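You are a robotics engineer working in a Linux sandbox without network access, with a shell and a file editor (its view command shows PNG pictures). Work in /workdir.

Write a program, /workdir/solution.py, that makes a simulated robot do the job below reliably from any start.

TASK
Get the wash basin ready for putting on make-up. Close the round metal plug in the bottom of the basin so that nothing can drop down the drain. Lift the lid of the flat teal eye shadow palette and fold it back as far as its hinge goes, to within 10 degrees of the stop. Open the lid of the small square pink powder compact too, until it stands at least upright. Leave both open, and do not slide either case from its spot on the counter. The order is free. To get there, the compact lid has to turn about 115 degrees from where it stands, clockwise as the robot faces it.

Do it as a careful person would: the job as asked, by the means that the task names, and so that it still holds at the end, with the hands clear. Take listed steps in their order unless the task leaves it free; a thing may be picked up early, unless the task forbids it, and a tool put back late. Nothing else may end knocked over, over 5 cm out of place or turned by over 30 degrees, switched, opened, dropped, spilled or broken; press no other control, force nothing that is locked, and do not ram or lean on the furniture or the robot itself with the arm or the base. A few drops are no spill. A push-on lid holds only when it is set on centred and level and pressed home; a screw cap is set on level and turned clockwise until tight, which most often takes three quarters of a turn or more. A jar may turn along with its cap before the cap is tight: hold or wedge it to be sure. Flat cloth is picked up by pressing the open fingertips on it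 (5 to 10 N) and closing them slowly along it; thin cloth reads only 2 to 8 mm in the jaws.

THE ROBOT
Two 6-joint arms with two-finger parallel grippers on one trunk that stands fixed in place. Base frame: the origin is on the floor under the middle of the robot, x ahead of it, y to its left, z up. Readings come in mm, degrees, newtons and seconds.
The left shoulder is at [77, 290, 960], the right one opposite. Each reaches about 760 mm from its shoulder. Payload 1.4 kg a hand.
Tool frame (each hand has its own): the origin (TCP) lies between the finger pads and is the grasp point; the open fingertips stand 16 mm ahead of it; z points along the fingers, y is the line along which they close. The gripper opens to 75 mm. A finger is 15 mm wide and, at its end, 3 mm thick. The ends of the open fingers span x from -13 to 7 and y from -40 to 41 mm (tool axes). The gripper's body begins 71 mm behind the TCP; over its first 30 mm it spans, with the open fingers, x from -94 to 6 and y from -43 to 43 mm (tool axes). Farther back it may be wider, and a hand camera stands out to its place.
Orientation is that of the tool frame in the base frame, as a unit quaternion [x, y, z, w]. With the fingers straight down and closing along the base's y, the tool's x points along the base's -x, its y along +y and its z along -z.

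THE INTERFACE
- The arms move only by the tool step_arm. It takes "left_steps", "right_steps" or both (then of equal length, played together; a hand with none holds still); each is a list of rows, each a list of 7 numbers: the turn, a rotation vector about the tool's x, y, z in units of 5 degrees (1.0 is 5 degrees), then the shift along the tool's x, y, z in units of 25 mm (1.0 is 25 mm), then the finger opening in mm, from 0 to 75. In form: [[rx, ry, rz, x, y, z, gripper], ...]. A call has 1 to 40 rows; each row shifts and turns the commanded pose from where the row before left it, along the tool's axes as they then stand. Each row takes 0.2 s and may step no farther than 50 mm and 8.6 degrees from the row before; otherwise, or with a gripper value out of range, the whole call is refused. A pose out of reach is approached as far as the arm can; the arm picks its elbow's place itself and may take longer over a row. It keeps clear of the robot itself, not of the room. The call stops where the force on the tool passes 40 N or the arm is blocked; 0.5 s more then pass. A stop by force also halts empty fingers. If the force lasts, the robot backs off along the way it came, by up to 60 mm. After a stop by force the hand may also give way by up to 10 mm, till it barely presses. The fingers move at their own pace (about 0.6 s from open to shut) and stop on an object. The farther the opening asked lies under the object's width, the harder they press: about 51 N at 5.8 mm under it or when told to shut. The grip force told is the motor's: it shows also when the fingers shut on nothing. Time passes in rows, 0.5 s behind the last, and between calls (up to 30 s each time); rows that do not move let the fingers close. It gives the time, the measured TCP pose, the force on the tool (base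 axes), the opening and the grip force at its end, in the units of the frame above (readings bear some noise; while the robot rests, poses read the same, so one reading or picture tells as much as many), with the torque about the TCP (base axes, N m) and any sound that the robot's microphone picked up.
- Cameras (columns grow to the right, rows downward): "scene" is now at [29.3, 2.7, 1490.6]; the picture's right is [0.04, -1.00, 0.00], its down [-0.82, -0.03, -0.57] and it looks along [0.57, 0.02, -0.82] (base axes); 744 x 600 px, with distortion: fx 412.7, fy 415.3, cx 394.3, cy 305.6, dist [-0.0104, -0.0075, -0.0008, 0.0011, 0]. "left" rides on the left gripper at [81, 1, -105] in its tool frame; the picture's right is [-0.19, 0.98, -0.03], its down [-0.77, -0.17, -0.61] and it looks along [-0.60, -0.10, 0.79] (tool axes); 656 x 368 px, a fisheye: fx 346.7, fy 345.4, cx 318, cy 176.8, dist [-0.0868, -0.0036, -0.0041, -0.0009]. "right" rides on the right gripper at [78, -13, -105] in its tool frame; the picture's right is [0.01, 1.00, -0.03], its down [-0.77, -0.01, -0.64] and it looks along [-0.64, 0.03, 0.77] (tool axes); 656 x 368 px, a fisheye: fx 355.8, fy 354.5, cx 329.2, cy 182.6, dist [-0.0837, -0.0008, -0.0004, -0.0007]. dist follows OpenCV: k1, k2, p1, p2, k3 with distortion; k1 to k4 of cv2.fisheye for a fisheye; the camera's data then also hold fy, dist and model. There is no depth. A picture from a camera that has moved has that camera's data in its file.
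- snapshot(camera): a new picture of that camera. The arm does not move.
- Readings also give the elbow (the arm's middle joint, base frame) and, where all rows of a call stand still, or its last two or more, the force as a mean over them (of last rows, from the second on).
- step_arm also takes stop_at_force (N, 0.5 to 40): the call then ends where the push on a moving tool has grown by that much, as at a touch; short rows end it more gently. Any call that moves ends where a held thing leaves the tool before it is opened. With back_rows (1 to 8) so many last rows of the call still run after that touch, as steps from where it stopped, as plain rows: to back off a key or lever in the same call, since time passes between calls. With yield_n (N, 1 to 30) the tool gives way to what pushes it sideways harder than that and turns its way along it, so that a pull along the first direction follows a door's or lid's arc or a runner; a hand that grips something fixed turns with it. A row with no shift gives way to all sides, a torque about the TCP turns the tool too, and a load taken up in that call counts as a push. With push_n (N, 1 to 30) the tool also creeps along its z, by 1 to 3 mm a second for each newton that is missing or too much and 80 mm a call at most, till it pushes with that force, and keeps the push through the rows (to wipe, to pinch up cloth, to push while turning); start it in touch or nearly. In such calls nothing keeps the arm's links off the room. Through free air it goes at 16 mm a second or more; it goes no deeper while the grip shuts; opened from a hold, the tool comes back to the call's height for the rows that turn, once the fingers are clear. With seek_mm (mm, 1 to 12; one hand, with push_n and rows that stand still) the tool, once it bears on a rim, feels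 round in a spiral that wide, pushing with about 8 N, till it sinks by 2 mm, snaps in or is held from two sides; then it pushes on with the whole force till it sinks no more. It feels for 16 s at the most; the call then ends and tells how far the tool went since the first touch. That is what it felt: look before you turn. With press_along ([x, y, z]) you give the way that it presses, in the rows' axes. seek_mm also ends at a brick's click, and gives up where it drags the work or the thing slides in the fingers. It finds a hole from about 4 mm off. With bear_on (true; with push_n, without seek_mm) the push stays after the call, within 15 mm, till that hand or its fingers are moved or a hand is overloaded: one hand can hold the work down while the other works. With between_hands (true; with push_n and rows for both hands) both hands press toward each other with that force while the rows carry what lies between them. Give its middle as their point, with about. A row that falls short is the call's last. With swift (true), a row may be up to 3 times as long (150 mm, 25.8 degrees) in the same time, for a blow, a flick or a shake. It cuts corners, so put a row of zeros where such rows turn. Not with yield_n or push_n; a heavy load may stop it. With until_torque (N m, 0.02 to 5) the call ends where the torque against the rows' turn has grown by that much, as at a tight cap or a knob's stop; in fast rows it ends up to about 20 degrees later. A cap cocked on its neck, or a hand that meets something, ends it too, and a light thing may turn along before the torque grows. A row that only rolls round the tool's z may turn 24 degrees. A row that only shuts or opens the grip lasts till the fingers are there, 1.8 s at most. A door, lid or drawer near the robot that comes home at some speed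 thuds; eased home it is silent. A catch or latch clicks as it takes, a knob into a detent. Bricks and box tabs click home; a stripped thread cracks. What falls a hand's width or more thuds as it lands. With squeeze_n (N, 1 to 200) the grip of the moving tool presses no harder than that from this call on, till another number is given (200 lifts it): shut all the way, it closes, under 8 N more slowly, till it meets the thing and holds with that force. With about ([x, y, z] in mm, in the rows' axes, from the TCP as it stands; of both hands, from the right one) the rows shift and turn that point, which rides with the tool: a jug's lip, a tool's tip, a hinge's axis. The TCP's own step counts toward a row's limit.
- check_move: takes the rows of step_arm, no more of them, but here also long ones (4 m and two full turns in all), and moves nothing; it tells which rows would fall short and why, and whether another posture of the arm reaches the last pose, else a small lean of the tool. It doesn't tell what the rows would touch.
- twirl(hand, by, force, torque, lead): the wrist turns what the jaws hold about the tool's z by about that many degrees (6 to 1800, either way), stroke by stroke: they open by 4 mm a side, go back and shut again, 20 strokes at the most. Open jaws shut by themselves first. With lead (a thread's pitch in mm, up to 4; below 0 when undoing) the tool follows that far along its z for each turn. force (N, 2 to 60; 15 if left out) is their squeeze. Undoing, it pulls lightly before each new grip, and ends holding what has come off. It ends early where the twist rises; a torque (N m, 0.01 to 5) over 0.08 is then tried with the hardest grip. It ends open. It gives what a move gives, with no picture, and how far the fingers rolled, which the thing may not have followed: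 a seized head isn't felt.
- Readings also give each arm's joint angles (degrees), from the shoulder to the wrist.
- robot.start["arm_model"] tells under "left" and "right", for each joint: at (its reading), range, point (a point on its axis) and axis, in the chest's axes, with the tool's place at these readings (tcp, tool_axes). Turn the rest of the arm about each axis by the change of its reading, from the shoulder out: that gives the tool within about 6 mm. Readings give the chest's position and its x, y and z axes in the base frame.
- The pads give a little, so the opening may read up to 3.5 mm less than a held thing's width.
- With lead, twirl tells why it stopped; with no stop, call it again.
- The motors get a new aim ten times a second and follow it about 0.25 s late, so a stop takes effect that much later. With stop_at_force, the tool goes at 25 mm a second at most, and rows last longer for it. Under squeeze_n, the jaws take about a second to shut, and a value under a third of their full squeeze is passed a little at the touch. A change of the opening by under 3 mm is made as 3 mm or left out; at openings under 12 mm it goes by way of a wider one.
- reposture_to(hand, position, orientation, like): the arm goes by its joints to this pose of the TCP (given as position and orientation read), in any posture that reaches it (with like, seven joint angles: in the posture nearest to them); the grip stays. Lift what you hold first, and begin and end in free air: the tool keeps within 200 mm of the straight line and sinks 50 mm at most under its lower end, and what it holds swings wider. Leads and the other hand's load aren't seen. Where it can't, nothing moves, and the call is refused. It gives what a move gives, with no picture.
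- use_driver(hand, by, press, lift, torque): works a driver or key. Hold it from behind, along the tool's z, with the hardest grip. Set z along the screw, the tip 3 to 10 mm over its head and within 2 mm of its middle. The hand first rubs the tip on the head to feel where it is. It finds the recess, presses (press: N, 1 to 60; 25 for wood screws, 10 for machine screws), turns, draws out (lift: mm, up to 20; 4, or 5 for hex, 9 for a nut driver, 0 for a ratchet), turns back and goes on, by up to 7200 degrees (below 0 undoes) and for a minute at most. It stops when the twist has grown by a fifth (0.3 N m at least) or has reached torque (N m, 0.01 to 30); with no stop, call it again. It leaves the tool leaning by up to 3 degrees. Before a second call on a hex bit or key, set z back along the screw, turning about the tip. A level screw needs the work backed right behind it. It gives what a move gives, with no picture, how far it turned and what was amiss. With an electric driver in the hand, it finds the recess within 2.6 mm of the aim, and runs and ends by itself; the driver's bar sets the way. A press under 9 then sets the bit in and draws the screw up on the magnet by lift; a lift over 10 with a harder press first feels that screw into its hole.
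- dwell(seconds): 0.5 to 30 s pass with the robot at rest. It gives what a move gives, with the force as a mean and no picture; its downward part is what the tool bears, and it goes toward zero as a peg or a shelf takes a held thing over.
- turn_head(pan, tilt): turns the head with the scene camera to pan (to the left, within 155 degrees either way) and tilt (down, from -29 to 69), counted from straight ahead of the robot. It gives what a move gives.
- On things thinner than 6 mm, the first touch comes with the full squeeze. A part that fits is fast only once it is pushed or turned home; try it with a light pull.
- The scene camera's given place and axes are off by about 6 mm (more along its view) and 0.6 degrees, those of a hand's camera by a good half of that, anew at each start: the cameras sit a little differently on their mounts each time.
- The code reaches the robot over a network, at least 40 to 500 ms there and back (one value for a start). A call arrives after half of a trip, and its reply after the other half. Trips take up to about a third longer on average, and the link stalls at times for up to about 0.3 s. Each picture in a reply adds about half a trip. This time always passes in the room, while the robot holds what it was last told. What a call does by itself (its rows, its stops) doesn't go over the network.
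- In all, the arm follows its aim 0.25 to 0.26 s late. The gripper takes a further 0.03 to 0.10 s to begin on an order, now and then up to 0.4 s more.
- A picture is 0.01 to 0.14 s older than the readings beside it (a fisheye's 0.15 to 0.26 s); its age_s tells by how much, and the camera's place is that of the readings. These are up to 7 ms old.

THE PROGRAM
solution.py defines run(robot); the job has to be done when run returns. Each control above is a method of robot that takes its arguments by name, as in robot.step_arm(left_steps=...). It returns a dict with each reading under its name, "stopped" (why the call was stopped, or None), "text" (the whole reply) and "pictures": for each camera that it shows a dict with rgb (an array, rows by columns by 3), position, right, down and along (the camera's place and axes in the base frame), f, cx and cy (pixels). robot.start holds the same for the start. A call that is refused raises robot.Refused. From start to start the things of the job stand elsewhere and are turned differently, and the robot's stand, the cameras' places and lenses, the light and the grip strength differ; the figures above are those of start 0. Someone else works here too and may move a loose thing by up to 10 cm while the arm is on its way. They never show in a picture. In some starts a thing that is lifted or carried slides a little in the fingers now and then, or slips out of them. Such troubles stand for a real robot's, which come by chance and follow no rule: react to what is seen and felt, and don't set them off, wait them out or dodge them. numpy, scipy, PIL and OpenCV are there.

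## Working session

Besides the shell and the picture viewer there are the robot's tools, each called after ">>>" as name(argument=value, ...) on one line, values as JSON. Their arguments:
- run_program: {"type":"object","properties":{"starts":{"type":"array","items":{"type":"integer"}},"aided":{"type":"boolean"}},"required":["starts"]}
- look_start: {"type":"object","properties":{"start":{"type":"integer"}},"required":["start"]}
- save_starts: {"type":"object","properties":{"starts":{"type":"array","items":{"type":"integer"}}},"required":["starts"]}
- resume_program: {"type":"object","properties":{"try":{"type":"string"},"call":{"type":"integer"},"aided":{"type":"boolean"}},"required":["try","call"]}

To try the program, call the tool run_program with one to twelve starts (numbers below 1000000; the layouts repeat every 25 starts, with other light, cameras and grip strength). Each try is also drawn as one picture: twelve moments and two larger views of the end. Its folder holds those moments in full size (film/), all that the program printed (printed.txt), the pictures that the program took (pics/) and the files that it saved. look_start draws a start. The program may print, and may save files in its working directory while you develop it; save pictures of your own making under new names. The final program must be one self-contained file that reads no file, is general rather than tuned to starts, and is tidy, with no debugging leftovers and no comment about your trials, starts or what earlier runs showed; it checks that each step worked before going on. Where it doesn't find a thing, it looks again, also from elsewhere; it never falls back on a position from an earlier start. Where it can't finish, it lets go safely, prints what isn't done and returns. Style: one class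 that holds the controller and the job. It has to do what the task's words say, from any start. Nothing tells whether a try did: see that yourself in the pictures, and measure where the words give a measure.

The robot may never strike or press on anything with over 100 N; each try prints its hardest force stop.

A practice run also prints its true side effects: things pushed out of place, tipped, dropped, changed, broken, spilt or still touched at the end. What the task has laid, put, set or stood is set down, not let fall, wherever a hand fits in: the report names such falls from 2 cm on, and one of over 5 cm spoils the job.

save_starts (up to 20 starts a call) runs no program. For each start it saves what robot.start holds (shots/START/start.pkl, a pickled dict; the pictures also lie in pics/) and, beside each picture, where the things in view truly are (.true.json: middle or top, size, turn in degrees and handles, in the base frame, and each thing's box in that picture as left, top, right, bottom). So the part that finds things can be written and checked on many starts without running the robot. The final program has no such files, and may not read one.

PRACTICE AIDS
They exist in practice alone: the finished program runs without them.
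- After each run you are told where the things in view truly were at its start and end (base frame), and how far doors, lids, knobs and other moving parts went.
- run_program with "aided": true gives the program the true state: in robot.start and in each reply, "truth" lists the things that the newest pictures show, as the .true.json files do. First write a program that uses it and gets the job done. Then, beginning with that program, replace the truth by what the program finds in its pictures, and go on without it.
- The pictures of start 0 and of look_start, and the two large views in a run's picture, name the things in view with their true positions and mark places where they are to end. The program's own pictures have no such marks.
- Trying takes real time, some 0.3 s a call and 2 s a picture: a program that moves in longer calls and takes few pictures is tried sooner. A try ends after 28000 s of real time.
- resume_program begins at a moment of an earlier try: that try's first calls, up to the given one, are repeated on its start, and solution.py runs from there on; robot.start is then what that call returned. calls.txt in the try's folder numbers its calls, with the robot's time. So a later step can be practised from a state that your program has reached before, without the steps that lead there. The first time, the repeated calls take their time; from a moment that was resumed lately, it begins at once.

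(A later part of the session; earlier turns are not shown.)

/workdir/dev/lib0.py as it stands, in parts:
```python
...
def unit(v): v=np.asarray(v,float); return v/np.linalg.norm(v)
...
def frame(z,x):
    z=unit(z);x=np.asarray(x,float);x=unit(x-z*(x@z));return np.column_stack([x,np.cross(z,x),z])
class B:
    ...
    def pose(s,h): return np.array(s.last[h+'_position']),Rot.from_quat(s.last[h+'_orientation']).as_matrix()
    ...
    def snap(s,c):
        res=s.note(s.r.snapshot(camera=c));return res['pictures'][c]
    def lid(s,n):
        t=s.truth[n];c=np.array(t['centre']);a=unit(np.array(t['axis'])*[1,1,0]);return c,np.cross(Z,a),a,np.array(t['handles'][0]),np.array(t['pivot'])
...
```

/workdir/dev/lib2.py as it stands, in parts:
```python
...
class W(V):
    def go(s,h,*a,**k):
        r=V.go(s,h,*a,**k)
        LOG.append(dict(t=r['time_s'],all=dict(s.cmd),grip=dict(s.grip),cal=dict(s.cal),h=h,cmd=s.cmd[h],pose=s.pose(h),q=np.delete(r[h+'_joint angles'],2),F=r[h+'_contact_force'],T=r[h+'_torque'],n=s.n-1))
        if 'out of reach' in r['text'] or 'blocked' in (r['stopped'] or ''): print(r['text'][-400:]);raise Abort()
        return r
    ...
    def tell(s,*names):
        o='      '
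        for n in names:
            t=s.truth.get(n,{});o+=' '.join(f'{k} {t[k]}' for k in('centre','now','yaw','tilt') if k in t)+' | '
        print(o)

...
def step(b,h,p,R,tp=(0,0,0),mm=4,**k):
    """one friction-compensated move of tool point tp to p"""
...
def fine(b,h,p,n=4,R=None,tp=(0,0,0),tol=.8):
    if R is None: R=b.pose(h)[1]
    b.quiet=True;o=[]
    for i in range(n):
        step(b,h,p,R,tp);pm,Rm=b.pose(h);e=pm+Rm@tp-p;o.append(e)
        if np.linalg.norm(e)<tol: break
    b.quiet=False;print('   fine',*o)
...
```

>>> run_program(starts=[8], aided=true)

```text
start 8: the program ran to its end; ended at 30 s after 23 calls; force stops 0; side effects: the hand isn't clear of compact/lid; picture: runs/042_start8/film.png
truly, at the start (base frame, mm): basin stopper middle [593.0, -1.0, 706.0], slid to 14.0 (shut 0.0, open 14.0); compact lid middle [683.0, 240.0, 819.0], turned to -0.0 degrees (shut 0.0, open 115.0); compact lid middle [432.0, -170.0, 819.0], turned to -0.0 degrees (shut 0.0, open 115.0); powder compact middle [432.0, -170.0, 809.0], turned -41.0 degrees; soap pump middle [557.0, -199.0, 977.0], slid to -0.0 (shut 0.0, open 12.0); soap bottle middle [553.0, -205.0, 880.0], turned -156.0 degrees; tip-out tray middle [460.0, 156.0, 670.0], turned to -0.0 degrees (shut 0.0, open 40.0); bath soap box middle [589.0, -280.0, 1060.0], turned -129.0 degrees; small rubber duck middle [623.0, -221.0, 1063.0], turned -159.0 degrees; eye shadow palette middle [682.0, 240.0, 810.0], turned 26.0 degrees; toothbrush middle [669.0, -212.0, 1135.0], turned -39.0 degrees
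truly, at the end (base frame, mm): basin stopper middle [593.0, -1.0, 706.0], slid to 14.0 (shut 0.0, open 14.0); compact lid middle [683.0, 240.0, 819.0], turned to -0.0 degrees (shut 0.0, open 115.0); compact lid middle [467.0, -166.0, 820.0], turned to -0.0 degrees (shut 0.0, open 115.0); powder compact middle [468.0, -166.0, 811.0], turned -55.0 degrees; soap bottle middle [553.0, -205.0, 880.0], turned -156.0 degrees; soap pump middle [557.0, -199.0, 977.0], slid to -0.0 (shut 0.0, open 12.0); cold basin tap middle [661.0, -162.0, 852.0], turned to 0.0 degrees (shut 0.0, open 120.0); toilet roll middle [420.0, -273.0, 538.0], turned 141.0 degrees; sprayer trigger middle [337.0, -446.0, 690.0], turned to -0.0 degrees (shut 0.0, open 9.0); drain lift rod middle [709.0, -129.0, 875.0], slid to -0.0 (shut 0.0, open 20.0); bidet sprayer middle [370.0, -460.0, 670.0], turned 141.0 degrees; bath soap box middle [589.0, -280.0, 1060.0], turned -129.0 degrees; small rubber duck middle [623.0, -221.0, 1063.0], turned -159.0 degrees; hot basin tap middle [730.0, -76.0, 852.0], turned to 0.0 degrees (shut 0.0, open 120.0); tip-out tray middle [460.0, 156.0, 670.0], turned to -0.0 degrees (shut 0.0, open 40.0); flush lever middle [215.0, -468.0, 690.0], turned to -0.0 degrees (shut 0.0, open 32.0)
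truly, parts that move: basin stopper slides from 0 (shut) to 14 (open) mm: 14 at the start, 14 to 14 on the way, 14 at the end; compact lid turns from 0 (shut) to 115 (open) degrees: -0 at the start, -0 to -0 on the way, -0 at the end; compact lid turns from 0 (shut) to 115 (open) degrees: -0 at the start, -0 to -0 on the way, -0 at the end; soap pump slides from 0 (shut) to 12 (open) mm: -0 at the start, -0 to -0 on the way, -0 at the end; tip-out tray turns from 0 (shut) to 40 (open) degrees: -0 at the start, -0 to -0 on the way, -0 at the end; sprayer trigger turns from 0 (shut) to 9 (open) degrees: -0 at the start, -0 to -0 on the way, -0 at the end; flush lever turns from 0 (shut) to 32 (open) degrees: -0 at the start, -0 to -0 on the way, -0 at the end; cold basin tap turns from 0 (shut) to 120 (open) degrees: 0 at the start, 0 to 0 on the way, 0 at the end
calib [-2.2 -0.1 -1.7] [-0.1 -0.1  0.2] [-0.  -0.3  0.   0.3]
10 placed [25.4 23.4 26.8] want [24.5 22.  28. ] rot [-0.1 -0.   0.2]
17 placed [23.2 18.  13.8] want [24.5 22.   8. ] rot [10.9  8.  -0.4]
18  t 26.3 p [ 400.1 -168.   834.3] err [ 6.7 -0.1 27.5] [-0.3 -2.2  0.5] F [-3.8, -1.9, 15.7] g 38.5 None
19  t 27.2 p [ 400.2 -168.   834.3] err [ 6.8 -0.1 27.5] [-0.3 -2.2  0.5] F [-3.7, -1.8, 15.6] g 38.1 None
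[22.9 23.6 15. ]
      centre [433.0, -174.0, 824.0] now -0.0 | 
21  t 28.5 p [ 399.  -167.7  821.4] err [ 5.6  0.2 14.6] [-0.2 -1.9  0.5] F [-1.3, -2.7, 9.2] g 0.0 None
22  t 29.4 p [ 399.  -167.7  821.4] err [ 5.6  0.2 14.6] [-0.2 -1.9  0.5] F [-1.8, -0.4, 9.9] g 0.0 None
[30.7 57.  -1.1]
      centre [467.0, -166.0, 820.0] now -0.0 |
```

```bash
cd /workdir
cat > dev/e18.py <<'E'
def job(b):
    h='right';K='clid';b.quiet=True
    p,R=b.pose('left');b.go('left',p+[30,60,80],R,g=75);b.go('left',[300,150,980],frame(-Z,[-1,0,0]))
    n=unit([1,1,0]);R=frame(-Z,-n);b.go(h,[320,-92,900],R,g=75);b.snap(h)
    c,n,a,hd,pv=b.lid(K);R=frame(-Z+n*.1,-n);tp=np.array([6,0,16.]);off=np.array([2,-8,-5.]);L=54
    b.go(h,g=0)
    def pt(th,deep): th=np.radians(th);return pv+off+n*L*np.cos(th)+Z*(L*np.sin(th)-deep)
    b.fine(h,pt(41,26)+n*10,2,R,tp);b.quiet=True
    for th in range(41,135,10):
        b.step(h,pt(th,max(10,26-(th-41)*.35)),R,tp);b.snap(h);print(th,end='');b.tell(K,'powder compact')
E
dev/mk e18
```

```text
(no output)
```

>>> resume_program(try="020_start20", call=178, aided=true)

```text
start 20: the program ran to its end; ended at 181 s after 27 calls; force stops 0; side effects: the hand isn't clear of compact/lid; picture: runs/043_start20/film.png
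truly, at the start (base frame, mm): basin stopper middle [558.0, -75.0, 695.0], slid to 14.0 (shut 0.0, open 14.0); compact lid middle [651.0, 222.0, 808.0], turned to -0.0 degrees (shut 0.0, open 115.0); compact lid middle [282.0, -99.0, 806.0], turned to -0.0 degrees (shut 0.0, open 115.0); bath soap box middle [509.0, -349.0, 1049.0], turned -138.0 degrees; soap pump middle [473.0, -282.0, 967.0], slid to -0.0 (shut 0.0, open 12.0); soap bottle middle [467.0, -286.0, 869.0], turned -173.0 degrees; small rubber duck middle [551.0, -296.0, 1053.0], turned -168.0 degrees; sprayer trigger middle [232.0, -472.0, 679.0], turned to -0.0 degrees (shut 0.0, open 9.0); framed picture middle [111.0, -728.0, 915.0], turned -138.0 degrees; bidet sprayer middle [263.0, -492.0, 659.0], turned 132.0 degrees; body lotion bottle middle [68.0, -667.0, 834.0], turned -150.0 degrees; flush lever middle [108.0, -474.0, 679.0], turned to -0.0 degrees (shut 0.0, open 32.0); tip-out tray middle [452.0, 101.0, 659.0], turned to -0.0 degrees (shut 0.0, open 40.0); eye shadow palette middle [651.0, 222.0, 798.0], turned 173.0 degrees; powder compact middle [282.0, -100.0, 797.0], turned 129.0 degrees; toothbrush middle [599.0, -296.0, 1124.0], turned -48.0 degrees
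truly, at the end (base frame, mm): basin stopper middle [558.0, -75.0, 695.0], slid to 14.0 (shut 0.0, open 14.0); compact lid middle [651.0, 222.0, 808.0], turned to -0.0 degrees (shut 0.0, open 115.0); compact lid middle [279.0, -134.0, 822.0], turned to 40.2 degrees (shut 0.0, open 115.0); powder compact middle [284.0, -128.0, 797.0], turned 137.0 degrees; soap bottle middle [467.0, -286.0, 869.0], turned -173.0 degrees; soap pump middle [473.0, -282.0, 967.0], slid to -0.0 (shut 0.0, open 12.0); cold basin tap middle [599.0, -245.0, 841.0], turned to 0.0 degrees (shut 0.0, open 120.0); tip-out tray middle [452.0, 101.0, 659.0], turned to -0.0 degrees (shut 0.0, open 40.0); toilet roll middle [343.0, -315.0, 528.0], turned 132.0 degrees; sprayer trigger middle [232.0, -472.0, 679.0], turned to -0.0 degrees (shut 0.0, open 9.0); bath soap box middle [509.0, -349.0, 1049.0], turned -138.0 degrees; small rubber duck middle [551.0, -296.0, 1053.0], turned -168.0 degrees; bidet sprayer middle [263.0, -492.0, 659.0], turned 132.0 degrees; drain lift rod middle [651.0, -220.0, 864.0], slid to -0.0 (shut 0.0, open 20.0); eye shadow palette middle [651.0, 222.0, 798.0], turned 173.0 degrees; hot basin tap middle [681.0, -171.0, 841.0], turned to 0.0 degrees (shut 0.0, open 120.0)
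truly, parts that move: basin stopper slides from 0 (shut) to 14 (open) mm: 14 at the start, 14 to 14 on the way, 14 at the end; compact lid turns from 0 (shut) to 115 (open) degrees: -0 at the start, -0 to -0 on the way, -0 at the end; compact lid turns from 0 (shut) to 115 (open) degrees: -0 at the start, -0 to -0 on the way, 0 at the end; soap pump slides from 0 (shut) to 12 (open) mm: -0 at the start, -0 to -0 on the way, -0 at the end; sprayer trigger turns from 0 (shut) to 9 (open) degrees: -0 at the start, -0 to -0 on the way, -0 at the end; flush lever turns from 0 (shut) to 32 (open) degrees: -0 at the start, -0 to -0 on the way, -0 at the end; tip-out tray turns from 0 (shut) to 40 (open) degrees: -0 at the start, -0 to -0 on the way, -0 at the end; cold basin tap turns from 0 (shut) to 120 (open) degrees: 0 at the start, 0 to 0 on the way, 0 at the end
 | 
51      centre [298.0, -115.0, 822.0] now 40.6 | centre [304.0, -109.0, 797.0] yaw 136.0 tilt 0 | 
61      centre [293.0, -120.0, 822.0] now 40.5 | centre [298.0, -114.0, 797.0] yaw 137.0 tilt 0 | 
71      centre [286.0, -126.0, 822.0] now 40.5 | centre [292.0, -121.0, 797.0] yaw 137.0 tilt 0 | 
81      centre [282.0, -131.0, 822.0] now 40.4 | centre [287.0, -125.0, 797.0] yaw 137.0 tilt 0 | 
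91      centre [279.0, -134.0, 822.0] now 40.2 | centre [284.0, -128.0, 797.0] yaw 137.0 tilt 0 | 
101      centre [279.0, -134.0, 822.0] now 40.2 | centre [284.0, -128.0, 797.0] yaw 137.0 tilt 0 | 
111      centre [279.0, -134.0, 822.0] now 40.2 | centre [284.0, -128.0, 797.0] yaw 137.0 tilt 0 | 
121      centre [279.0, -134.0, 822.0] now 40.2 | centre [284.0, -128.0, 797.0] yaw 137.0 tilt 0 | 
131      centre [279.0, -134.0, 822.0] now 40.2 | centre [284.0, -128.0, 797.0] yaw 137.0 tilt 0 |
```

```bash
cd /workdir && ls . dev runs && wc -l dev/*.py && cat dev/mk dev/last
```

```text
.:
dev
pics
runs
shots
solution.py
start0

dev:
a1.py
a2.py
a3.py
c.png
c1.py
cam.py
crop.py
e1.py
e10.py
e11.py
e12.py
e13.py
e14.py
e15.py
e16.py
e17.py
e18.py
e2.py
e3.py
e4.py
e5.py
e6.py
e7.py
e8.py
e9.py
kin.py
last
lay.png
lay.py
lg.py
lib0.py
lib1.py
lib2.py
m0.png
m1.png
m2.png
m3.png
mk
mont.py
o1.py
o2.py
o3.py
o4.py
o5.py
summ.py
t.png
t2.png
t_left.png
t_right.png
tile.py
vis0.py

runs:
002_start1
004_start0
005_start0
006_start0
007_start0
008_start0
009_start20
010_start20
011_start20
012_start20
013_start20
014_start20
015_start20
016_start20
017_start20
018_start20
019_start20
020_start20
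021_start20
022_start20
023_start17
024_start3
025_start5
026_start5
027_start23
028_start23
029_start20
030_start23
031_start1
032_start1
033_start1
034_start1
035_start17
036_start17
037_start17
038_start17
039_start20
040_start20
041_start20
042_start8
043_start20
   17 dev/a1.py
    7 dev/a2.py
    8 dev/a3.py
   17 dev/c1.py
   21 dev/cam.py
   18 dev/crop.py
   29 dev/e1.py
   18 dev/e10.py
   17 dev/e11.py
   14 dev/e12.py
   15 dev/e13.py
    7 dev/e14.py
   13 dev/e15.py
   11 dev/e16.py
    9 dev/e17.py
   10 dev/e18.py
   19 dev/e2.py
   33 dev/e3.py
   28 dev/e4.py
   19 dev/e5.py
   16 dev/e6.py
   11 dev/e7.py
   13 dev/e8.py
   13 dev/e9.py
   26 dev/kin.py
   29 dev/lay.py
    6 dev/lg.py
   62 dev/lib0.py
   23 dev/lib1.py
  124 dev/lib2.py
    9 dev/mont.py
   13 dev/o1.py
   11 dev/o2.py
   14 dev/o3.py
   14 dev/o4.py
   20 dev/o5.py
   18 dev/summ.py
   10 dev/tile.py
   78 dev/vis0.py
  840 total
#!/bin/sh
# mk eN [run call]
cd /workdir; cat dev/lib0.py dev/vis0.py dev/lib1.py dev/lib2.py dev/$1.py > solution.py
[ -n "$2" ] && python - $2 $3 >> solution.py <<'P'
import sys,glob,pickle
d=glob.glob('/workdir/runs/%s*'%sys.argv[1])[0]
t=[float(l.split()[1]) for l in open(d+'/calls.txt') if l.split()[0]==sys.argv[2]][0]
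e=[e for e in pickle.load(open(d+'/log.pkl','rb')) if e['t']<=t+.06][-1]
print('RESUME=%r'%pickle.dumps({k:e[k] for k in('all','grip','cal')}))
P
exit 0
#!/bin/sh
# last [sed picture selector]
cd /workdir; D=$(ls -d runs/* | tail -1); grep -v '^ *$' $D/printed.txt | cut -c1-210; echo $D $(tail -1 $D/calls.txt)
[ -n "$1" ] && python dev/tile.py dev/t.png 2 1 $(ls $D/pics/*.png | sed -n "$1")
exit 0
```

```bash
cd /workdir && cat dev/lib0.py dev/vis0.py dev/lib1.py dev/lib2.py
```

```text
import numpy as np, cv2, pickle
from scipy.spatial.transform import Rotation as Rot
np.set_printoptions(precision=1,suppress=True,linewidth=200)
def unit(v): v=np.asarray(v,float); return v/np.linalg.norm(v)
def rot(axis,deg): return Rot.from_rotvec(unit(axis)*np.radians(deg)).as_matrix()
Z=np.array([0,0,1.])
def frame(z,x):
    z=unit(z);x=np.asarray(x,float);x=unit(x-z*(x@z));return np.column_stack([x,np.cross(z,x),z])
class B:
    def __init__(s,robot):
        s.r=robot;s.last=robot.start;s.truth={}
        s.cmd={h:s.pose(h) for h in('left','right')}
        s.grip={h:s.last[h+'_gripper_width'] for h in('left','right')}
        s.grip={h:min(75,max(0,g)) for h,g in s.grip.items()}
        s.n=0
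        s.note(robot.start)
    def note(s,res):
        s.last={**s.last,**res};s.n+=1
        for t in res.get('truth',[]) or []:
            n=t['name']
            if n=='compact lid':
                n='plid' if np.linalg.norm(np.subtract(t['handles'][0],t['pivot']))>65 else 'clid'
            s.truth[n]=dict(t,n=s.n)
        return res
    def pose(s,h): return np.array(s.last[h+'_position']),Rot.from_quat(s.last[h+'_orientation']).as_matrix()
    def rows(s,h,way,g,mm=30,deg=7):
        p,R=s.cmd[h];out=[]
        for p1,R1 in way:
            rv=Rot.from_matrix(R.T@R1).as_rotvec()
            n=max(1,int(np.ceil(max(np.linalg.norm(p1-p)/mm,np.degrees(np.linalg.norm(rv))/deg))))
            d=(p1-p)/n
            for i in range(n):
                out.append([*(np.degrees(rv)/n/5),*(R.T@d/25),g]);R=R@Rot.from_rotvec(rv/n).as_matrix()
            p=p1
        s.cmd[h]=(p,R);return [[float(x) for x in r] for r in out]
    def go(s,h,p=None,R=None,g=None,mm=30,deg=7,way=None,tag='',**k):
        if g is not None: s.grip[h]=g
        if way is None: way=[(s.cmd[h][0] if p is None else np.array(p,float),s.cmd[h][1] if R is None else R)]
        rows=s.rows(h,way,s.grip[h],mm,deg)
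        for i in range(0,len(rows),40):
            res=s.note(s.r.step_arm(**{h+'_steps':rows[i:i+40]},**k))
            if res['stopped']: break
        if not getattr(s,'quiet',False): s.show(h,tag,res)
        if res['stopped']: s.cmd[h]=s.pose(h)
        return res
    def show(s,h,tag,res):
        p,R=s.pose(h)
        print(s.n-1,tag,'t',res['time_s'],'p',p,'err',p-s.cmd[h][0],np.degrees(Rot.from_matrix(R@s.cmd[h][1].T).as_rotvec()),'F',res[h+'_contact_force'],'g',res[h+'_gripper_width'],res['stopped'])
    def snap(s,c):
        res=s.note(s.r.snapshot(camera=c));return res['pictures'][c]
    def lid(s,n):
        t=s.truth[n];c=np.array(t['centre']);a=unit(np.array(t['axis'])*[1,1,0]);return c,np.cross(Z,a),a,np.array(t['handles'][0]),np.array(t['pivot'])
    def tell(s,*names):
        for n in names:
            t=s.truth.get(n)
            if t: print('     ',n,{k:t[k] for k in('n','centre','pivot','axis','now','yaw','tilt') if k in t})
    def fine(b,h,p,n=3):
        for i in range(n):
            e=p-b.pose(h)[0]
            b.quiet=i<n-1
            d=b.cmd[h][0]+e*(1 if i else .8)-p;b.go(h,p+d*min(1,16/np.linalg.norm(d)),mm=4)
        b.quiet=False
from scipy.optimize import least_squares
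from scipy.ndimage import map_coordinates
def camR(c):
    M=np.column_stack([c['right'],c['down'],c['along']]);u,_,v=np.linalg.svd(M);return u@v
def projc(c,X):
    d=c['dist']
    if c['model']=='fisheye':
        r=np.hypot(X[...,0],X[...,1])+1e-9;th=np.arctan2(r,X[...,2]);t2=th*th
        s=th*(1+t2*(d[0]+t2*(d[1]+t2*(d[2]+t2*d[3]))))/r;x,y=X[...,0]*s,X[...,1]*s
    else:
        a,b=X[...,0]/X[...,2],X[...,1]/X[...,2];r2=a*a+b*b;k=1+r2*(d[0]+r2*(d[1]+r2*d[4]))
        x=a*k+2*d[2]*a*b+d[3]*(r2+2*a*a);y=b*k+d[2]*(r2+2*b*b)+2*d[3]*a*b
    return np.stack([c['f']*x+c['cx'],c['fy']*y+c['cy']],-1)
def sample(im,uv):
    uv=uv.astype(np.float32);return cv2.remap(im,uv[...,0],uv[...,1],cv2.INTER_LINEAR,borderMode=cv2.BORDER_REPLICATE)
TIP=np.array([5.5,38.7,16.])
def find_tip(c,guess):
    g=cv2.GaussianBlur(c['rgb'].astype(np.float32).max(2),(0,0),.6);S=4
    x0,y0=guess-22
    xs,ys=np.meshgrid(x0+np.arange(44*S)/S,y0+np.arange(56*S)/S)
    w=sample(g,np.stack([xs,ys],-1));lo=np.percentile(w,4);hi=np.median(w[:25*S])
    for it in range(2):
        n,lab,st,_=cv2.connectedComponentsWithStats((w<(lo+hi)/2).astype(np.uint8))
        m=lab==1+np.argmax(st[1:,4]);top=np.nonzero(m.sum(1)>=2*S)[0][0]
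        col=np.nonzero(m[top:top+3*S])[1].mean()
        hi=np.median(w[max(0,top-5*S):max(1,top-2*S),max(0,int(col)-4*S):int(col)+4*S])
    return np.array([x0+col/S,y0+top/S])
def calib(c,p,R,g):
    Rc=R.T@camR(c);pc=R.T@(c['position']-p)
    T=np.array([[TIP[0],-(g/2+2.1),TIP[2]],[TIP[0],g/2+2.1,TIP[2]]])
    uv=np.array([find_tip(c,q) for q in projc(c,(T-pc)@Rc)])
    f=lambda x:np.r_[(projc(c,(T-pc-x[:3])@Rot.from_rotvec(x[3:]).as_matrix()@Rc)-uv).ravel()/.4,x[:3]/2.5,x[3:]/.005]
    r=least_squares(f,np.zeros(6),x_scale=[1,1,1,.003,.003,.003]);x=r.x
    print('calib',x[:3],np.degrees(x[3:]),r.fun[:4])
    return pc+x[:3],Rot.from_rotvec(x[3:]).as_matrix()@Rc
def rbox(lo,hi,r):
    a=np.radians([0,30,60,90]);d=np.array([[np.cos(e)*np.cos(t),np.cos(e)*np.sin(t),np.sin(e)] for e in a[:3] for t in a]+[[0,0,1]])
    c=(np.array(lo)+hi)/2;h=(np.array(hi)-lo)/2-r
    return np.vstack([c+(h+r*d)*[i,j,k] for i in(-1,1) for j in(-1,1) for k in(-1,1)])
def chroma(rgb,kind):
    f=cv2.GaussianBlur(rgb.astype(np.float32),(0,0),.7);L=np.log(f+12)
    return L[...,0]+L[...,2]-2*L[...,1] if kind=='clid' else (L[...,1]+L[...,2])/2-L[...,0]
def rim(X,n=120):
    z=unit(X.mean(0));F=frame(z,[1,0,0]);Y=X@F;q=(Y[:,:2]/Y[:,2:]*1000).astype(np.float32)
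    idx=cv2.convexHull(q,returnPoints=False)[:,0];idx=np.r_[idx,idx[0]]
    s=np.r_[0,np.cumsum(np.linalg.norm(np.diff(q[idx],axis=0),axis=1))];t=np.linspace(0,s[-1],n,endpoint=False)
    k=np.searchsorted(s,t,'right')-1;w=((t-s[k])/(s[k+1]-s[k]))[:,None]
    return idx[k],idx[k+1],w
def fit_cam(c,P,kind,dbg=None):
    """true camera pose from the known case points P"""
    p0,R0=np.array(c['position']),camR(c);ch=chroma(c['rgb'],kind);rgb=c['rgb'].astype(np.float32)
    cen=P.mean(0)
    def cam(x):
        E=Rot.from_rotvec(x[3:]).as_matrix();return cen+E@(p0-cen)+x[:3],E@R0
    x=np.zeros(6)
    for reach in(36,20,10,5,4):
        p,R=cam(x);X=(P-p)@R;i,j,w=rim(X);Q=P[i]*(1-w)+P[j]*w
        uv=projc(c,(Q-p)@R);tg=projc(c,(Q+(P[j]-P[i])*.01-p)@R)-uv;tg/=np.linalg.norm(tg,axis=1)[:,None]
        nr=np.c_[tg[:,1],-tg[:,0]];nr*=np.sign(((uv-uv.mean(0))*nr).sum(1))[:,None]
        t=np.arange(-reach-4,reach+4.1,.5);pts=uv[:,None]+nr[:,None]*t[:,None]
        pr=sample(ch,pts);col=sample(rgb,pts)
        sc=np.cumsum(np.clip((pr-.15)/.1,-1,1),1);k=np.argmax(sc,1)
        ok=(k>=8)&(k<len(t)-9);e=np.zeros(len(uv))
        for m in np.nonzero(ok)[0]:
            kk=k[m];a=pr[m,kk-6:kk-3].mean();b=pr[m,kk+5:kk+8].mean();q=pts[m,kk]
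            if col[m,kk+5:kk+8].max()<.45*col[m,kk-6:kk-3].max() or a-b<.2 or q.min()<3 or q[0]>rgb.shape[1]-4 or q[1]>rgb.shape[0]-4: ok[m]=False;continue
            e[m]=t[kk-4]-.25+.5*np.clip((pr[m,kk-4:kk+6]-b)/(a-b),0,1).sum()
        tgt=(uv+nr*e[:,None])[ok];Qo=Q[ok];no=nr[ok]
        def f(x):
            p,R=cam(x);r=((projc(c,(Qo-p)@R)-tgt)*no).sum(1)/max(.7,reach/8)
            return np.r_[np.sign(r)*np.sqrt(np.log1p(r*r)),x[:3]/8,x[3:]/.06]
        r=least_squares(f,x,x_scale=[1,1,1,.01,.01,.01]);x=r.x
    if dbg is not None:
        p,R=cam(x);dbg.append((tgt,projc(c,(Q-p)@R)))
    return (*cam(x),x,ok.sum(),np.median(np.abs(r.fun[:-6]))*.7)
def case_points(lid,W,D,Hb,Hl,z0):
    c=np.array(lid['centre']);a=unit(np.array(lid['axis'])*[1,1,0]);n=np.cross(Z,a);F=np.column_stack([a,n,Z])
    return rbox([-W/2,-D/2,0],[W/2,D/2,Hb+Hl],2.5)@F.T+[c[0],c[1],z0]
class V(B):
    cal={}
    def calibrate(b,h):
        c=b.snap(h);b.cal[h]=calib(c,*b.pose(h),b.last[h+'_gripper_width'])
    def see(b,h,kind):
        """true tool pose"""
        c=b.snap(h);base=b.truth['powder compact' if kind=='clid' else 'eye shadow palette'];W,D,Hb=base['size']
        lid=dict(b.truth[kind]);k=W/(60 if kind=='clid' else 130);z0=lid['centre'][2]-15.4*k
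        P=case_points(lid,W,k*(55 if kind=='clid' else 70),11*k,8*k,z0)
        p,R,x,n,e=fit_cam(c,P,kind);pc,Rc=b.cal[h];Rt=R@Rc.T;pt=p-Rt@pc
        pm,Rm=b.pose(h);cc,nn,aa,hd,pv=b.lid(kind);tip=pt+Rt@[5.5,0,16]-cc
        print('   see',n,round(e,2),'true-read',pt-pm,np.degrees(Rot.from_matrix(Rt@Rm.T).as_rotvec()),'tip a,n,z',np.array([tip@aa,tip@nn,tip[2]]))
        return pt,Rt
    def servo(b,h,kind,anz,tp=(5.5,0,16),n=4,tol=.9):
        for i in range(n):
            pt,Rt=b.see(h,kind);cc,nn,aa,hd,pv=b.lid(kind)
            e=cc+aa*anz[0]+nn*anz[1]+Z*anz[2]-(pt+Rt@tp)
            if np.linalg.norm(e)<tol: break
            b.fine(h,b.pose(h)[0]+e)
    def show(s,h,tag,res):
        B.show(s,h,tag,res)
        for l in res['text'].split('\n'):
            if not l.startswith(('left_','right_','time_s','chest','head')) and 'allow a turn' not in l: print('   TEXT',l)
SG={'left':-1,'right':1}
LIM=np.array([[-148,173],[-88,118],[2,175],[-88,88],[2,178],[-118,118]],float)
def rz(a): c,s=np.cos(a),np.sin(a);return np.array([[c,-s,0],[s,c,0],[0,0,1]])
def ry(a): c,s=np.cos(a),np.sin(a);return np.array([[c,0,s],[0,1,0],[-s,0,c]])
def rx(a): c,s=np.cos(a),np.sin(a);return np.array([[1,0,0],[0,c,-s],[0,s,c]])
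T0=np.array([[0,0,1],[0,1,0],[-1,0,0.]])
def fk(h,q):
    s=SG[h];q=np.radians(q);P=[];A=[]
    p=np.array([60,-300*s,960.]);P.append(p);A.append(Z*s);R=rz(s*q[0])
    p=p+R@[20,0,0];P.append(p);A.append(R[:,1]);R=R@ry(q[1])
    p=p+R@[0,0,264];P.append(p);A.append(R[:,1]);R=R@ry(q[2]-np.pi/2)
    p=p+R@[245,0,60];P.append(p);A.append(R[:,1]);R=R@ry(q[3])
    p=p+R@[74,0,0];P.append(p);A.append(-s*R[:,2]);R=R@rz(-s*(q[4]-np.pi/2))
    P.append(p);A.append(s*R[:,0]);R=R@rx(s*q[5])
    p=p+R@[166.3,0,-44];P=np.array(P);A=np.array(A)
    return p,R@T0,np.vstack([np.cross(A,p-P).T,A.T]),P
def ik(h,p,R):
    s=SG[h];H=R@T0.T;W=p-H@[166.3,0,-44]-[60,-300*s,960.]
    yaw=np.arctan2(W[1],W[0]);L=rz(yaw).T@H;z=L[:,0]
    pitch=np.arctan2(-z[2],z[0]);wy=np.arcsin(z[1]);M=(ry(pitch)@rz(wy)).T@L;roll=np.arctan2(M[2,1],M[1,1])
    r=np.hypot(W[0],W[1])-20-74*np.cos(pitch);u=W[2]+74*np.sin(pitch)
    l2=np.hypot(245,60);d=np.hypot(r,u);cb=(d*d-264**2-l2*l2)/(2*264*l2)
    bend=np.arccos(cb) if abs(cb)<=1 else np.nan
    q2=np.arctan2(r,u)-np.arctan2(l2*np.sin(bend),264+l2*np.cos(bend));q3=bend+np.arctan2(60,245)
    return np.degrees([s*yaw,q2,q3,pitch-q2-q3+np.pi/2,np.pi/2-s*wy,s*roll])
LOG=[]
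class W(V):
    def go(s,h,*a,**k):
        r=V.go(s,h,*a,**k)
        LOG.append(dict(t=r['time_s'],all=dict(s.cmd),grip=dict(s.grip),cal=dict(s.cal),h=h,cmd=s.cmd[h],pose=s.pose(h),q=np.delete(r[h+'_joint angles'],2),F=r[h+'_contact_force'],T=r[h+'_torque'],n=s.n-1))
        if 'out of reach' in r['text'] or 'blocked' in (r['stopped'] or ''): print(r['text'][-400:]);raise Abort()
        return r
    def end(s):
        pickle.dump(LOG,open('log.pkl','wb'));print(' '*1600)
    KP=np.array([80,80,80,10,10,10.])
    def loaded(s,h,p,R,F,at,T=np.zeros(3)):
        """command that makes the hand at pose p,R exert force F at point at"""
        q=ik(h,p,R);J=fk(h,q)[2];tau=J.T@np.r_[F/1000,np.cross(at-p,F)/1000+T]
        return fk(h,q+np.degrees(tau/s.KP))[:2]
    def tell(s,*names):
        o='      '
        for n in names:
            t=s.truth.get(n,{});o+=' '.join(f'{k} {t[k]}' for k in('centre','now','yaw','tilt') if k in t)+' | '
        print(o)

class Abort(Exception): pass
def run(robot):
    b=W(robot)
    if 'RESUME' in globals():
        d=pickle.loads(RESUME);b.cmd.update(d['all']);b.grip.update(d['grip']);b.cal.update(d['cal'])
    try: job(b)
    except Abort: print('ABORT')
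    b.end()
def jq(b,h): return (np.delete(b.last[h+'_joint angles'],2)*2+ik(h,*b.pose(h)))/3
def force(b,h,tp=(0,0,16)):
    """force that the hand exerts at tool point tp, from the joint errors"""
    q=jq(b,h);p,R,J,_=fk(h,q);Jp=(J[:3]+np.cross(J[3:].T,R@tp).T)/1000
    tau=np.radians(ik(h,*b.cmd[h])-q)*W.KP;w=1/np.array([.4,1,.5,.06,.06,.06])
    return np.linalg.lstsq(Jp.T*w[:,None],tau*w,rcond=None)[0]
W.force=force;W.q=jq
PLAY={h:np.array([[-.27,-.85,-.2,-.45,-.22,-.3],[.2,.42,.4,.1,.3,.35]]) for h in SG}
def step(b,h,p,R,tp=(0,0,0),mm=4,**k):
    """one friction-compensated move of tool point tp to p"""
    tp=np.array(tp,float);q=jq(b,h);qt=ik(h,p-R@tp,R);e0=ik(h,*b.cmd[h])-q;lo,hi=PLAY[h]
    d=qt-q;mv=np.abs(d)>np.array([.5,.5,.12,.08,.08,.5])
    pp,RR,J,_=fk(h,q);Jp=(J[:3]+np.cross(J[3:].T,RR@tp).T)*np.pi/180
    free=np.array([0,0,1,1,1,0.]);pm,Rm=b.pose(h)
    d=d*mv;p1,R1=fk(h,q+d)[:2];rest=p-(p1+R1@tp)-(pm-pp)
    A=Jp*free;d=d+A.T@np.linalg.solve(A@A.T+np.eye(3)*.3,rest)
    e=np.where(d>.06,hi,np.where(d<-.06,lo,np.clip(e0,lo+.1,hi-.1)))
    n=max(1,int(np.ceil(np.linalg.norm(p-pp-RR@tp)/mm)))
    r=b.go(h,way=[fk(h,q+e+d*min(1,i/n))[:2] for i in range(1,n+3)],mm=45,deg=8,**k)
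    q1=jq(b,h);e1=ik(h,*b.cmd[h])-q1
    for j in range(6):
        s=int(d[j]>0)
        if abs(d[j])>.06 and ((q1[j]-q[j])*np.sign(d[j])>.12 or abs(d[j])>.2): PLAY[h][s,j]+=np.clip(.7*(e1[j]-PLAY[h][s,j]),-.6,.6)
    return r
def fine(b,h,p,n=4,R=None,tp=(0,0,0),tol=.8):
    if R is None: R=b.pose(h)[1]
    b.quiet=True;o=[]
    for i in range(n):
        step(b,h,p,R,tp);pm,Rm=b.pose(h);e=pm+Rm@tp-p;o.append(e)
        if np.linalg.norm(e)<tol: break
    b.quiet=False;print('   fine',*o)
W.step=step;W.fine=fine
def where(b,h,kind,tp):
    """picture; true case-frame place of tool point tp (z over the counter) and true tool axes"""
    import io,contextlib
    with contextlib.redirect_stdout(io.StringIO()): pt,Rt=b.see(h,kind)
    c,n,a,hd,pv=b.lid(kind);M=np.array([a,n,Z]);k=b.scale(kind)
    b.off=Rt@b.pose(h)[1].T
    return M@(pt+Rt@tp-c)+[0,0,15.4*k]
def scale(b,kind): return b.truth['powder compact' if kind=='clid' else 'eye shadow palette']['size'][0]/(60 if kind=='clid' else 130)
def place(b,h,kind,anz,R,tp,n=3,tol=1.):
    for i in range(n+1):
        w=where(b,h,kind,tp);c,nn,a,hd,pv=b.lid(kind);e=np.array([a,nn,Z]).T@(anz-w)
        if np.linalg.norm(e)<tol or i==n: break
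        p,Rm=b.pose(h)
        import io,contextlib
        with contextlib.redirect_stdout(io.StringIO()): b.fine(h,p+Rm@tp+e,n=2,R=b.off.T@R,tp=tp)
    print(b.n-1,'placed',w,'want',np.array(anz,float),'rot',np.degrees(Rot.from_matrix(R.T@b.off@b.pose(h)[1]).as_rotvec()))
    return w
W.where=where;W.scale=scale;W.place=place
def tip(b,h,tp=(0,0,16)): p,R=b.pose(h);return p+R@tp
def touch(b,h,d,tp=(0,0,16),F=2.5,dist=30):
    """move along d until the wrist gives; returns the tip reading there"""
    q=b.quiet=True
    for i in range(int(dist/4)):
        b.go(h,b.cmd[h][0]+d*4,mm=4)
        if b.force(h,tp)@d>F: break
    b.quiet=False;print(b.n-1,'touch',b.tip(h,tp),b.force(h,tp));return b.tip(h,tp)
W.tip=tip;W.touch=touch
def twist(b,h,K,tp,axis,angs,P,T=0.,extra=np.zeros(3),Tx=np.zeros(3)):
    """turn about the tool point tp while pressing down with P"""
    p,R=b.pose(h);at=p+R@tp;b.quiet=True;a0=0;c0=b.lid(K)[0];base='powder compact' if K=='clid' else 'eye shadow palette'
    for an in angs:
        way=[]
        for x in np.linspace(a0,an,max(2,int(abs(an-a0)/2.5)+1))[1:]:
            R1=rot(axis,x)@R;way.append(b.loaded(h,at-R1@tp,R1,-Z*P+extra,at,unit(axis)*T*np.sign(an-a0)+Tx))
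        r=b.go(h,way=way,mm=15,deg=4);b.snap(h);a0=an
        q=b.q(h);J=fk(h,q)[2];tau=np.radians(ik(h,*b.cmd[h])-q)*b.KP
        print(b.n-1,an,'got',np.degrees(Rot.from_matrix(b.pose(h)[1]@R.T).as_rotvec())@unit(axis)//.1/10,b.tip(h,tp)-at,b.force(h,tp),'g',r[h+'_gripper_width'],'lid',b.truth[K]['now'],'tilt',b.truth[base]['tilt'],b.lid(K)[0]-c0,'click' in r['text'],r['stopped'] or '')
    b.quiet=False
W.twist=twist
```

```bash
cd /workdir && cat dev/tile.py dev/summ.py dev/cam.py; ls shots/6 shots/6/pics; python dev/tile.py dev/t.png 2 1 shots/6/pics/*scene.png shots/8/pics/*scene.png shots/3/pics/*scene.png shots/15/pics/*scene.png
```

```text
import sys,cv2,numpy as np
# tile.py out cols scale files...
out,cols,sc=sys.argv[1],int(sys.argv[2]),float(sys.argv[3]);ims=[]
for f in sys.argv[4:]:
    im=cv2.imread(f);im=cv2.resize(im,None,fx=sc,fy=sc,interpolation=cv2.INTER_CUBIC if sc>1 else cv2.INTER_AREA)
    cv2.putText(im,f.split('/')[-1][:-4],(5,18),0,.6,(0,0,255),2);ims.append(im)
H=max(i.shape[0] for i in ims);W=max(i.shape[1] for i in ims)
ims=[cv2.copyMakeBorder(i,0,H-i.shape[0],0,W-i.shape[1],0) for i in ims]
while len(ims)%cols: ims.append(ims[0]*0)
cv2.imwrite(out,np.vstack([np.hstack(ims[i:i+cols]) for i in range(0,len(ims),cols)]))
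import json,pickle,glob,sys,numpy as np
def things(s):
    T={}
    for c in ['scene','left','right']:
        for t in json.load(open(f'/workdir/shots/{s}/pics/000_{c}.true.json'))['things']:
            key=(t['name'],tuple(t['centre']))
            T.setdefault(key,t)
    return list(T.values())
if __name__=='__main__':
  for s in sorted(int(p.split('/')[-1]) for p in glob.glob('/workdir/shots/*')):
    d=pickle.load(open(f'/workdir/shots/{s}/start.pkl','rb'))
    print('==',s,d['left_position'],d['right_position'],d['head pan, tilt'])
    for t in things(s):
        n=t['name']
        if n in('basin stopper','drain lift rod'): print('  ',n,t['centre'],t.get('handles'),t['now'],t['shut_open'])
        if n=='compact lid': print('  ',n,t['centre'],t['handles'],t['axis'],t['pivot'],t['now'],t['shut_open'])
        if n in('powder compact','eye shadow palette','soap bottle'): print('  ',n,t['centre'],t['size'],t['yaw'],t['tilt'],t['foot_top_z'])
        if n=='tip-out tray': print('  ',n,t['pivot'],round(np.degrees(np.arctan2(t['axis'][1],t['axis'][0]))))
import numpy as np,cv2,json
from scipy.spatial.transform import Rotation as Rot
np.set_printoptions(precision=2,suppress=True,linewidth=200)
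def load(f):
    c=json.load(open(f[:-4]+'.json'));c={k:(np.array(v) if isinstance(v,list) else v) for k,v in c.items()};c['rgb']=cv2.imread(f)[:,:,::-1].copy();return c
def camR(c):
    M=np.column_stack([c['right'],c['down'],c['along']]);u,_,v=np.linalg.svd(M);return u@v
def projc(c,X):
    d=c['dist']
    if c['model']=='fisheye':
        r=np.hypot(X[...,0],X[...,1])+1e-9;th=np.arctan2(r,X[...,2]);t2=th*th
        s=th*(1+t2*(d[0]+t2*(d[1]+t2*(d[2]+t2*d[3]))))/r;x,y=X[...,0]*s,X[...,1]*s
    else:
        a,b=X[...,0]/X[...,2],X[...,1]/X[...,2];r2=a*a+b*b;k=1+r2*(d[0]+r2*(d[1]+r2*d[4]))
        x=a*k+2*d[2]*a*b+d[3]*(r2+2*a*a);y=b*k+d[2]*(r2+2*b*b)+2*d[3]*a*b
    return np.stack([c['f']*x+c['cx'],c['fy']*y+c['cy']],-1)
def proj(c,P): return projc(c,(np.asarray(P,float)-c['position'])@camR(c))
def rayc(c,px):
    K=np.array([[c['f'],0,c['cx']],[0,c['fy'],c['cy']],[0,0,1]]);px=np.asarray(px,float).reshape(-1,1,2)
    n=(cv2.fisheye.undistortPoints(px,K,c['dist']) if c['model']=='fisheye' else cv2.undistortPoints(px,K,c['dist'])).reshape(-1,2)
    v=np.c_[n,np.ones(len(n))];return v/np.linalg.norm(v,axis=1)[:,None]
shots/6:
pics
start.pkl

shots/6/pics:
000_left.json
000_left.png
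000_left.true.json
000_right.json
000_right.png
000_right.true.json
000_scene.json
000_scene.png
000_scene.true.json
```

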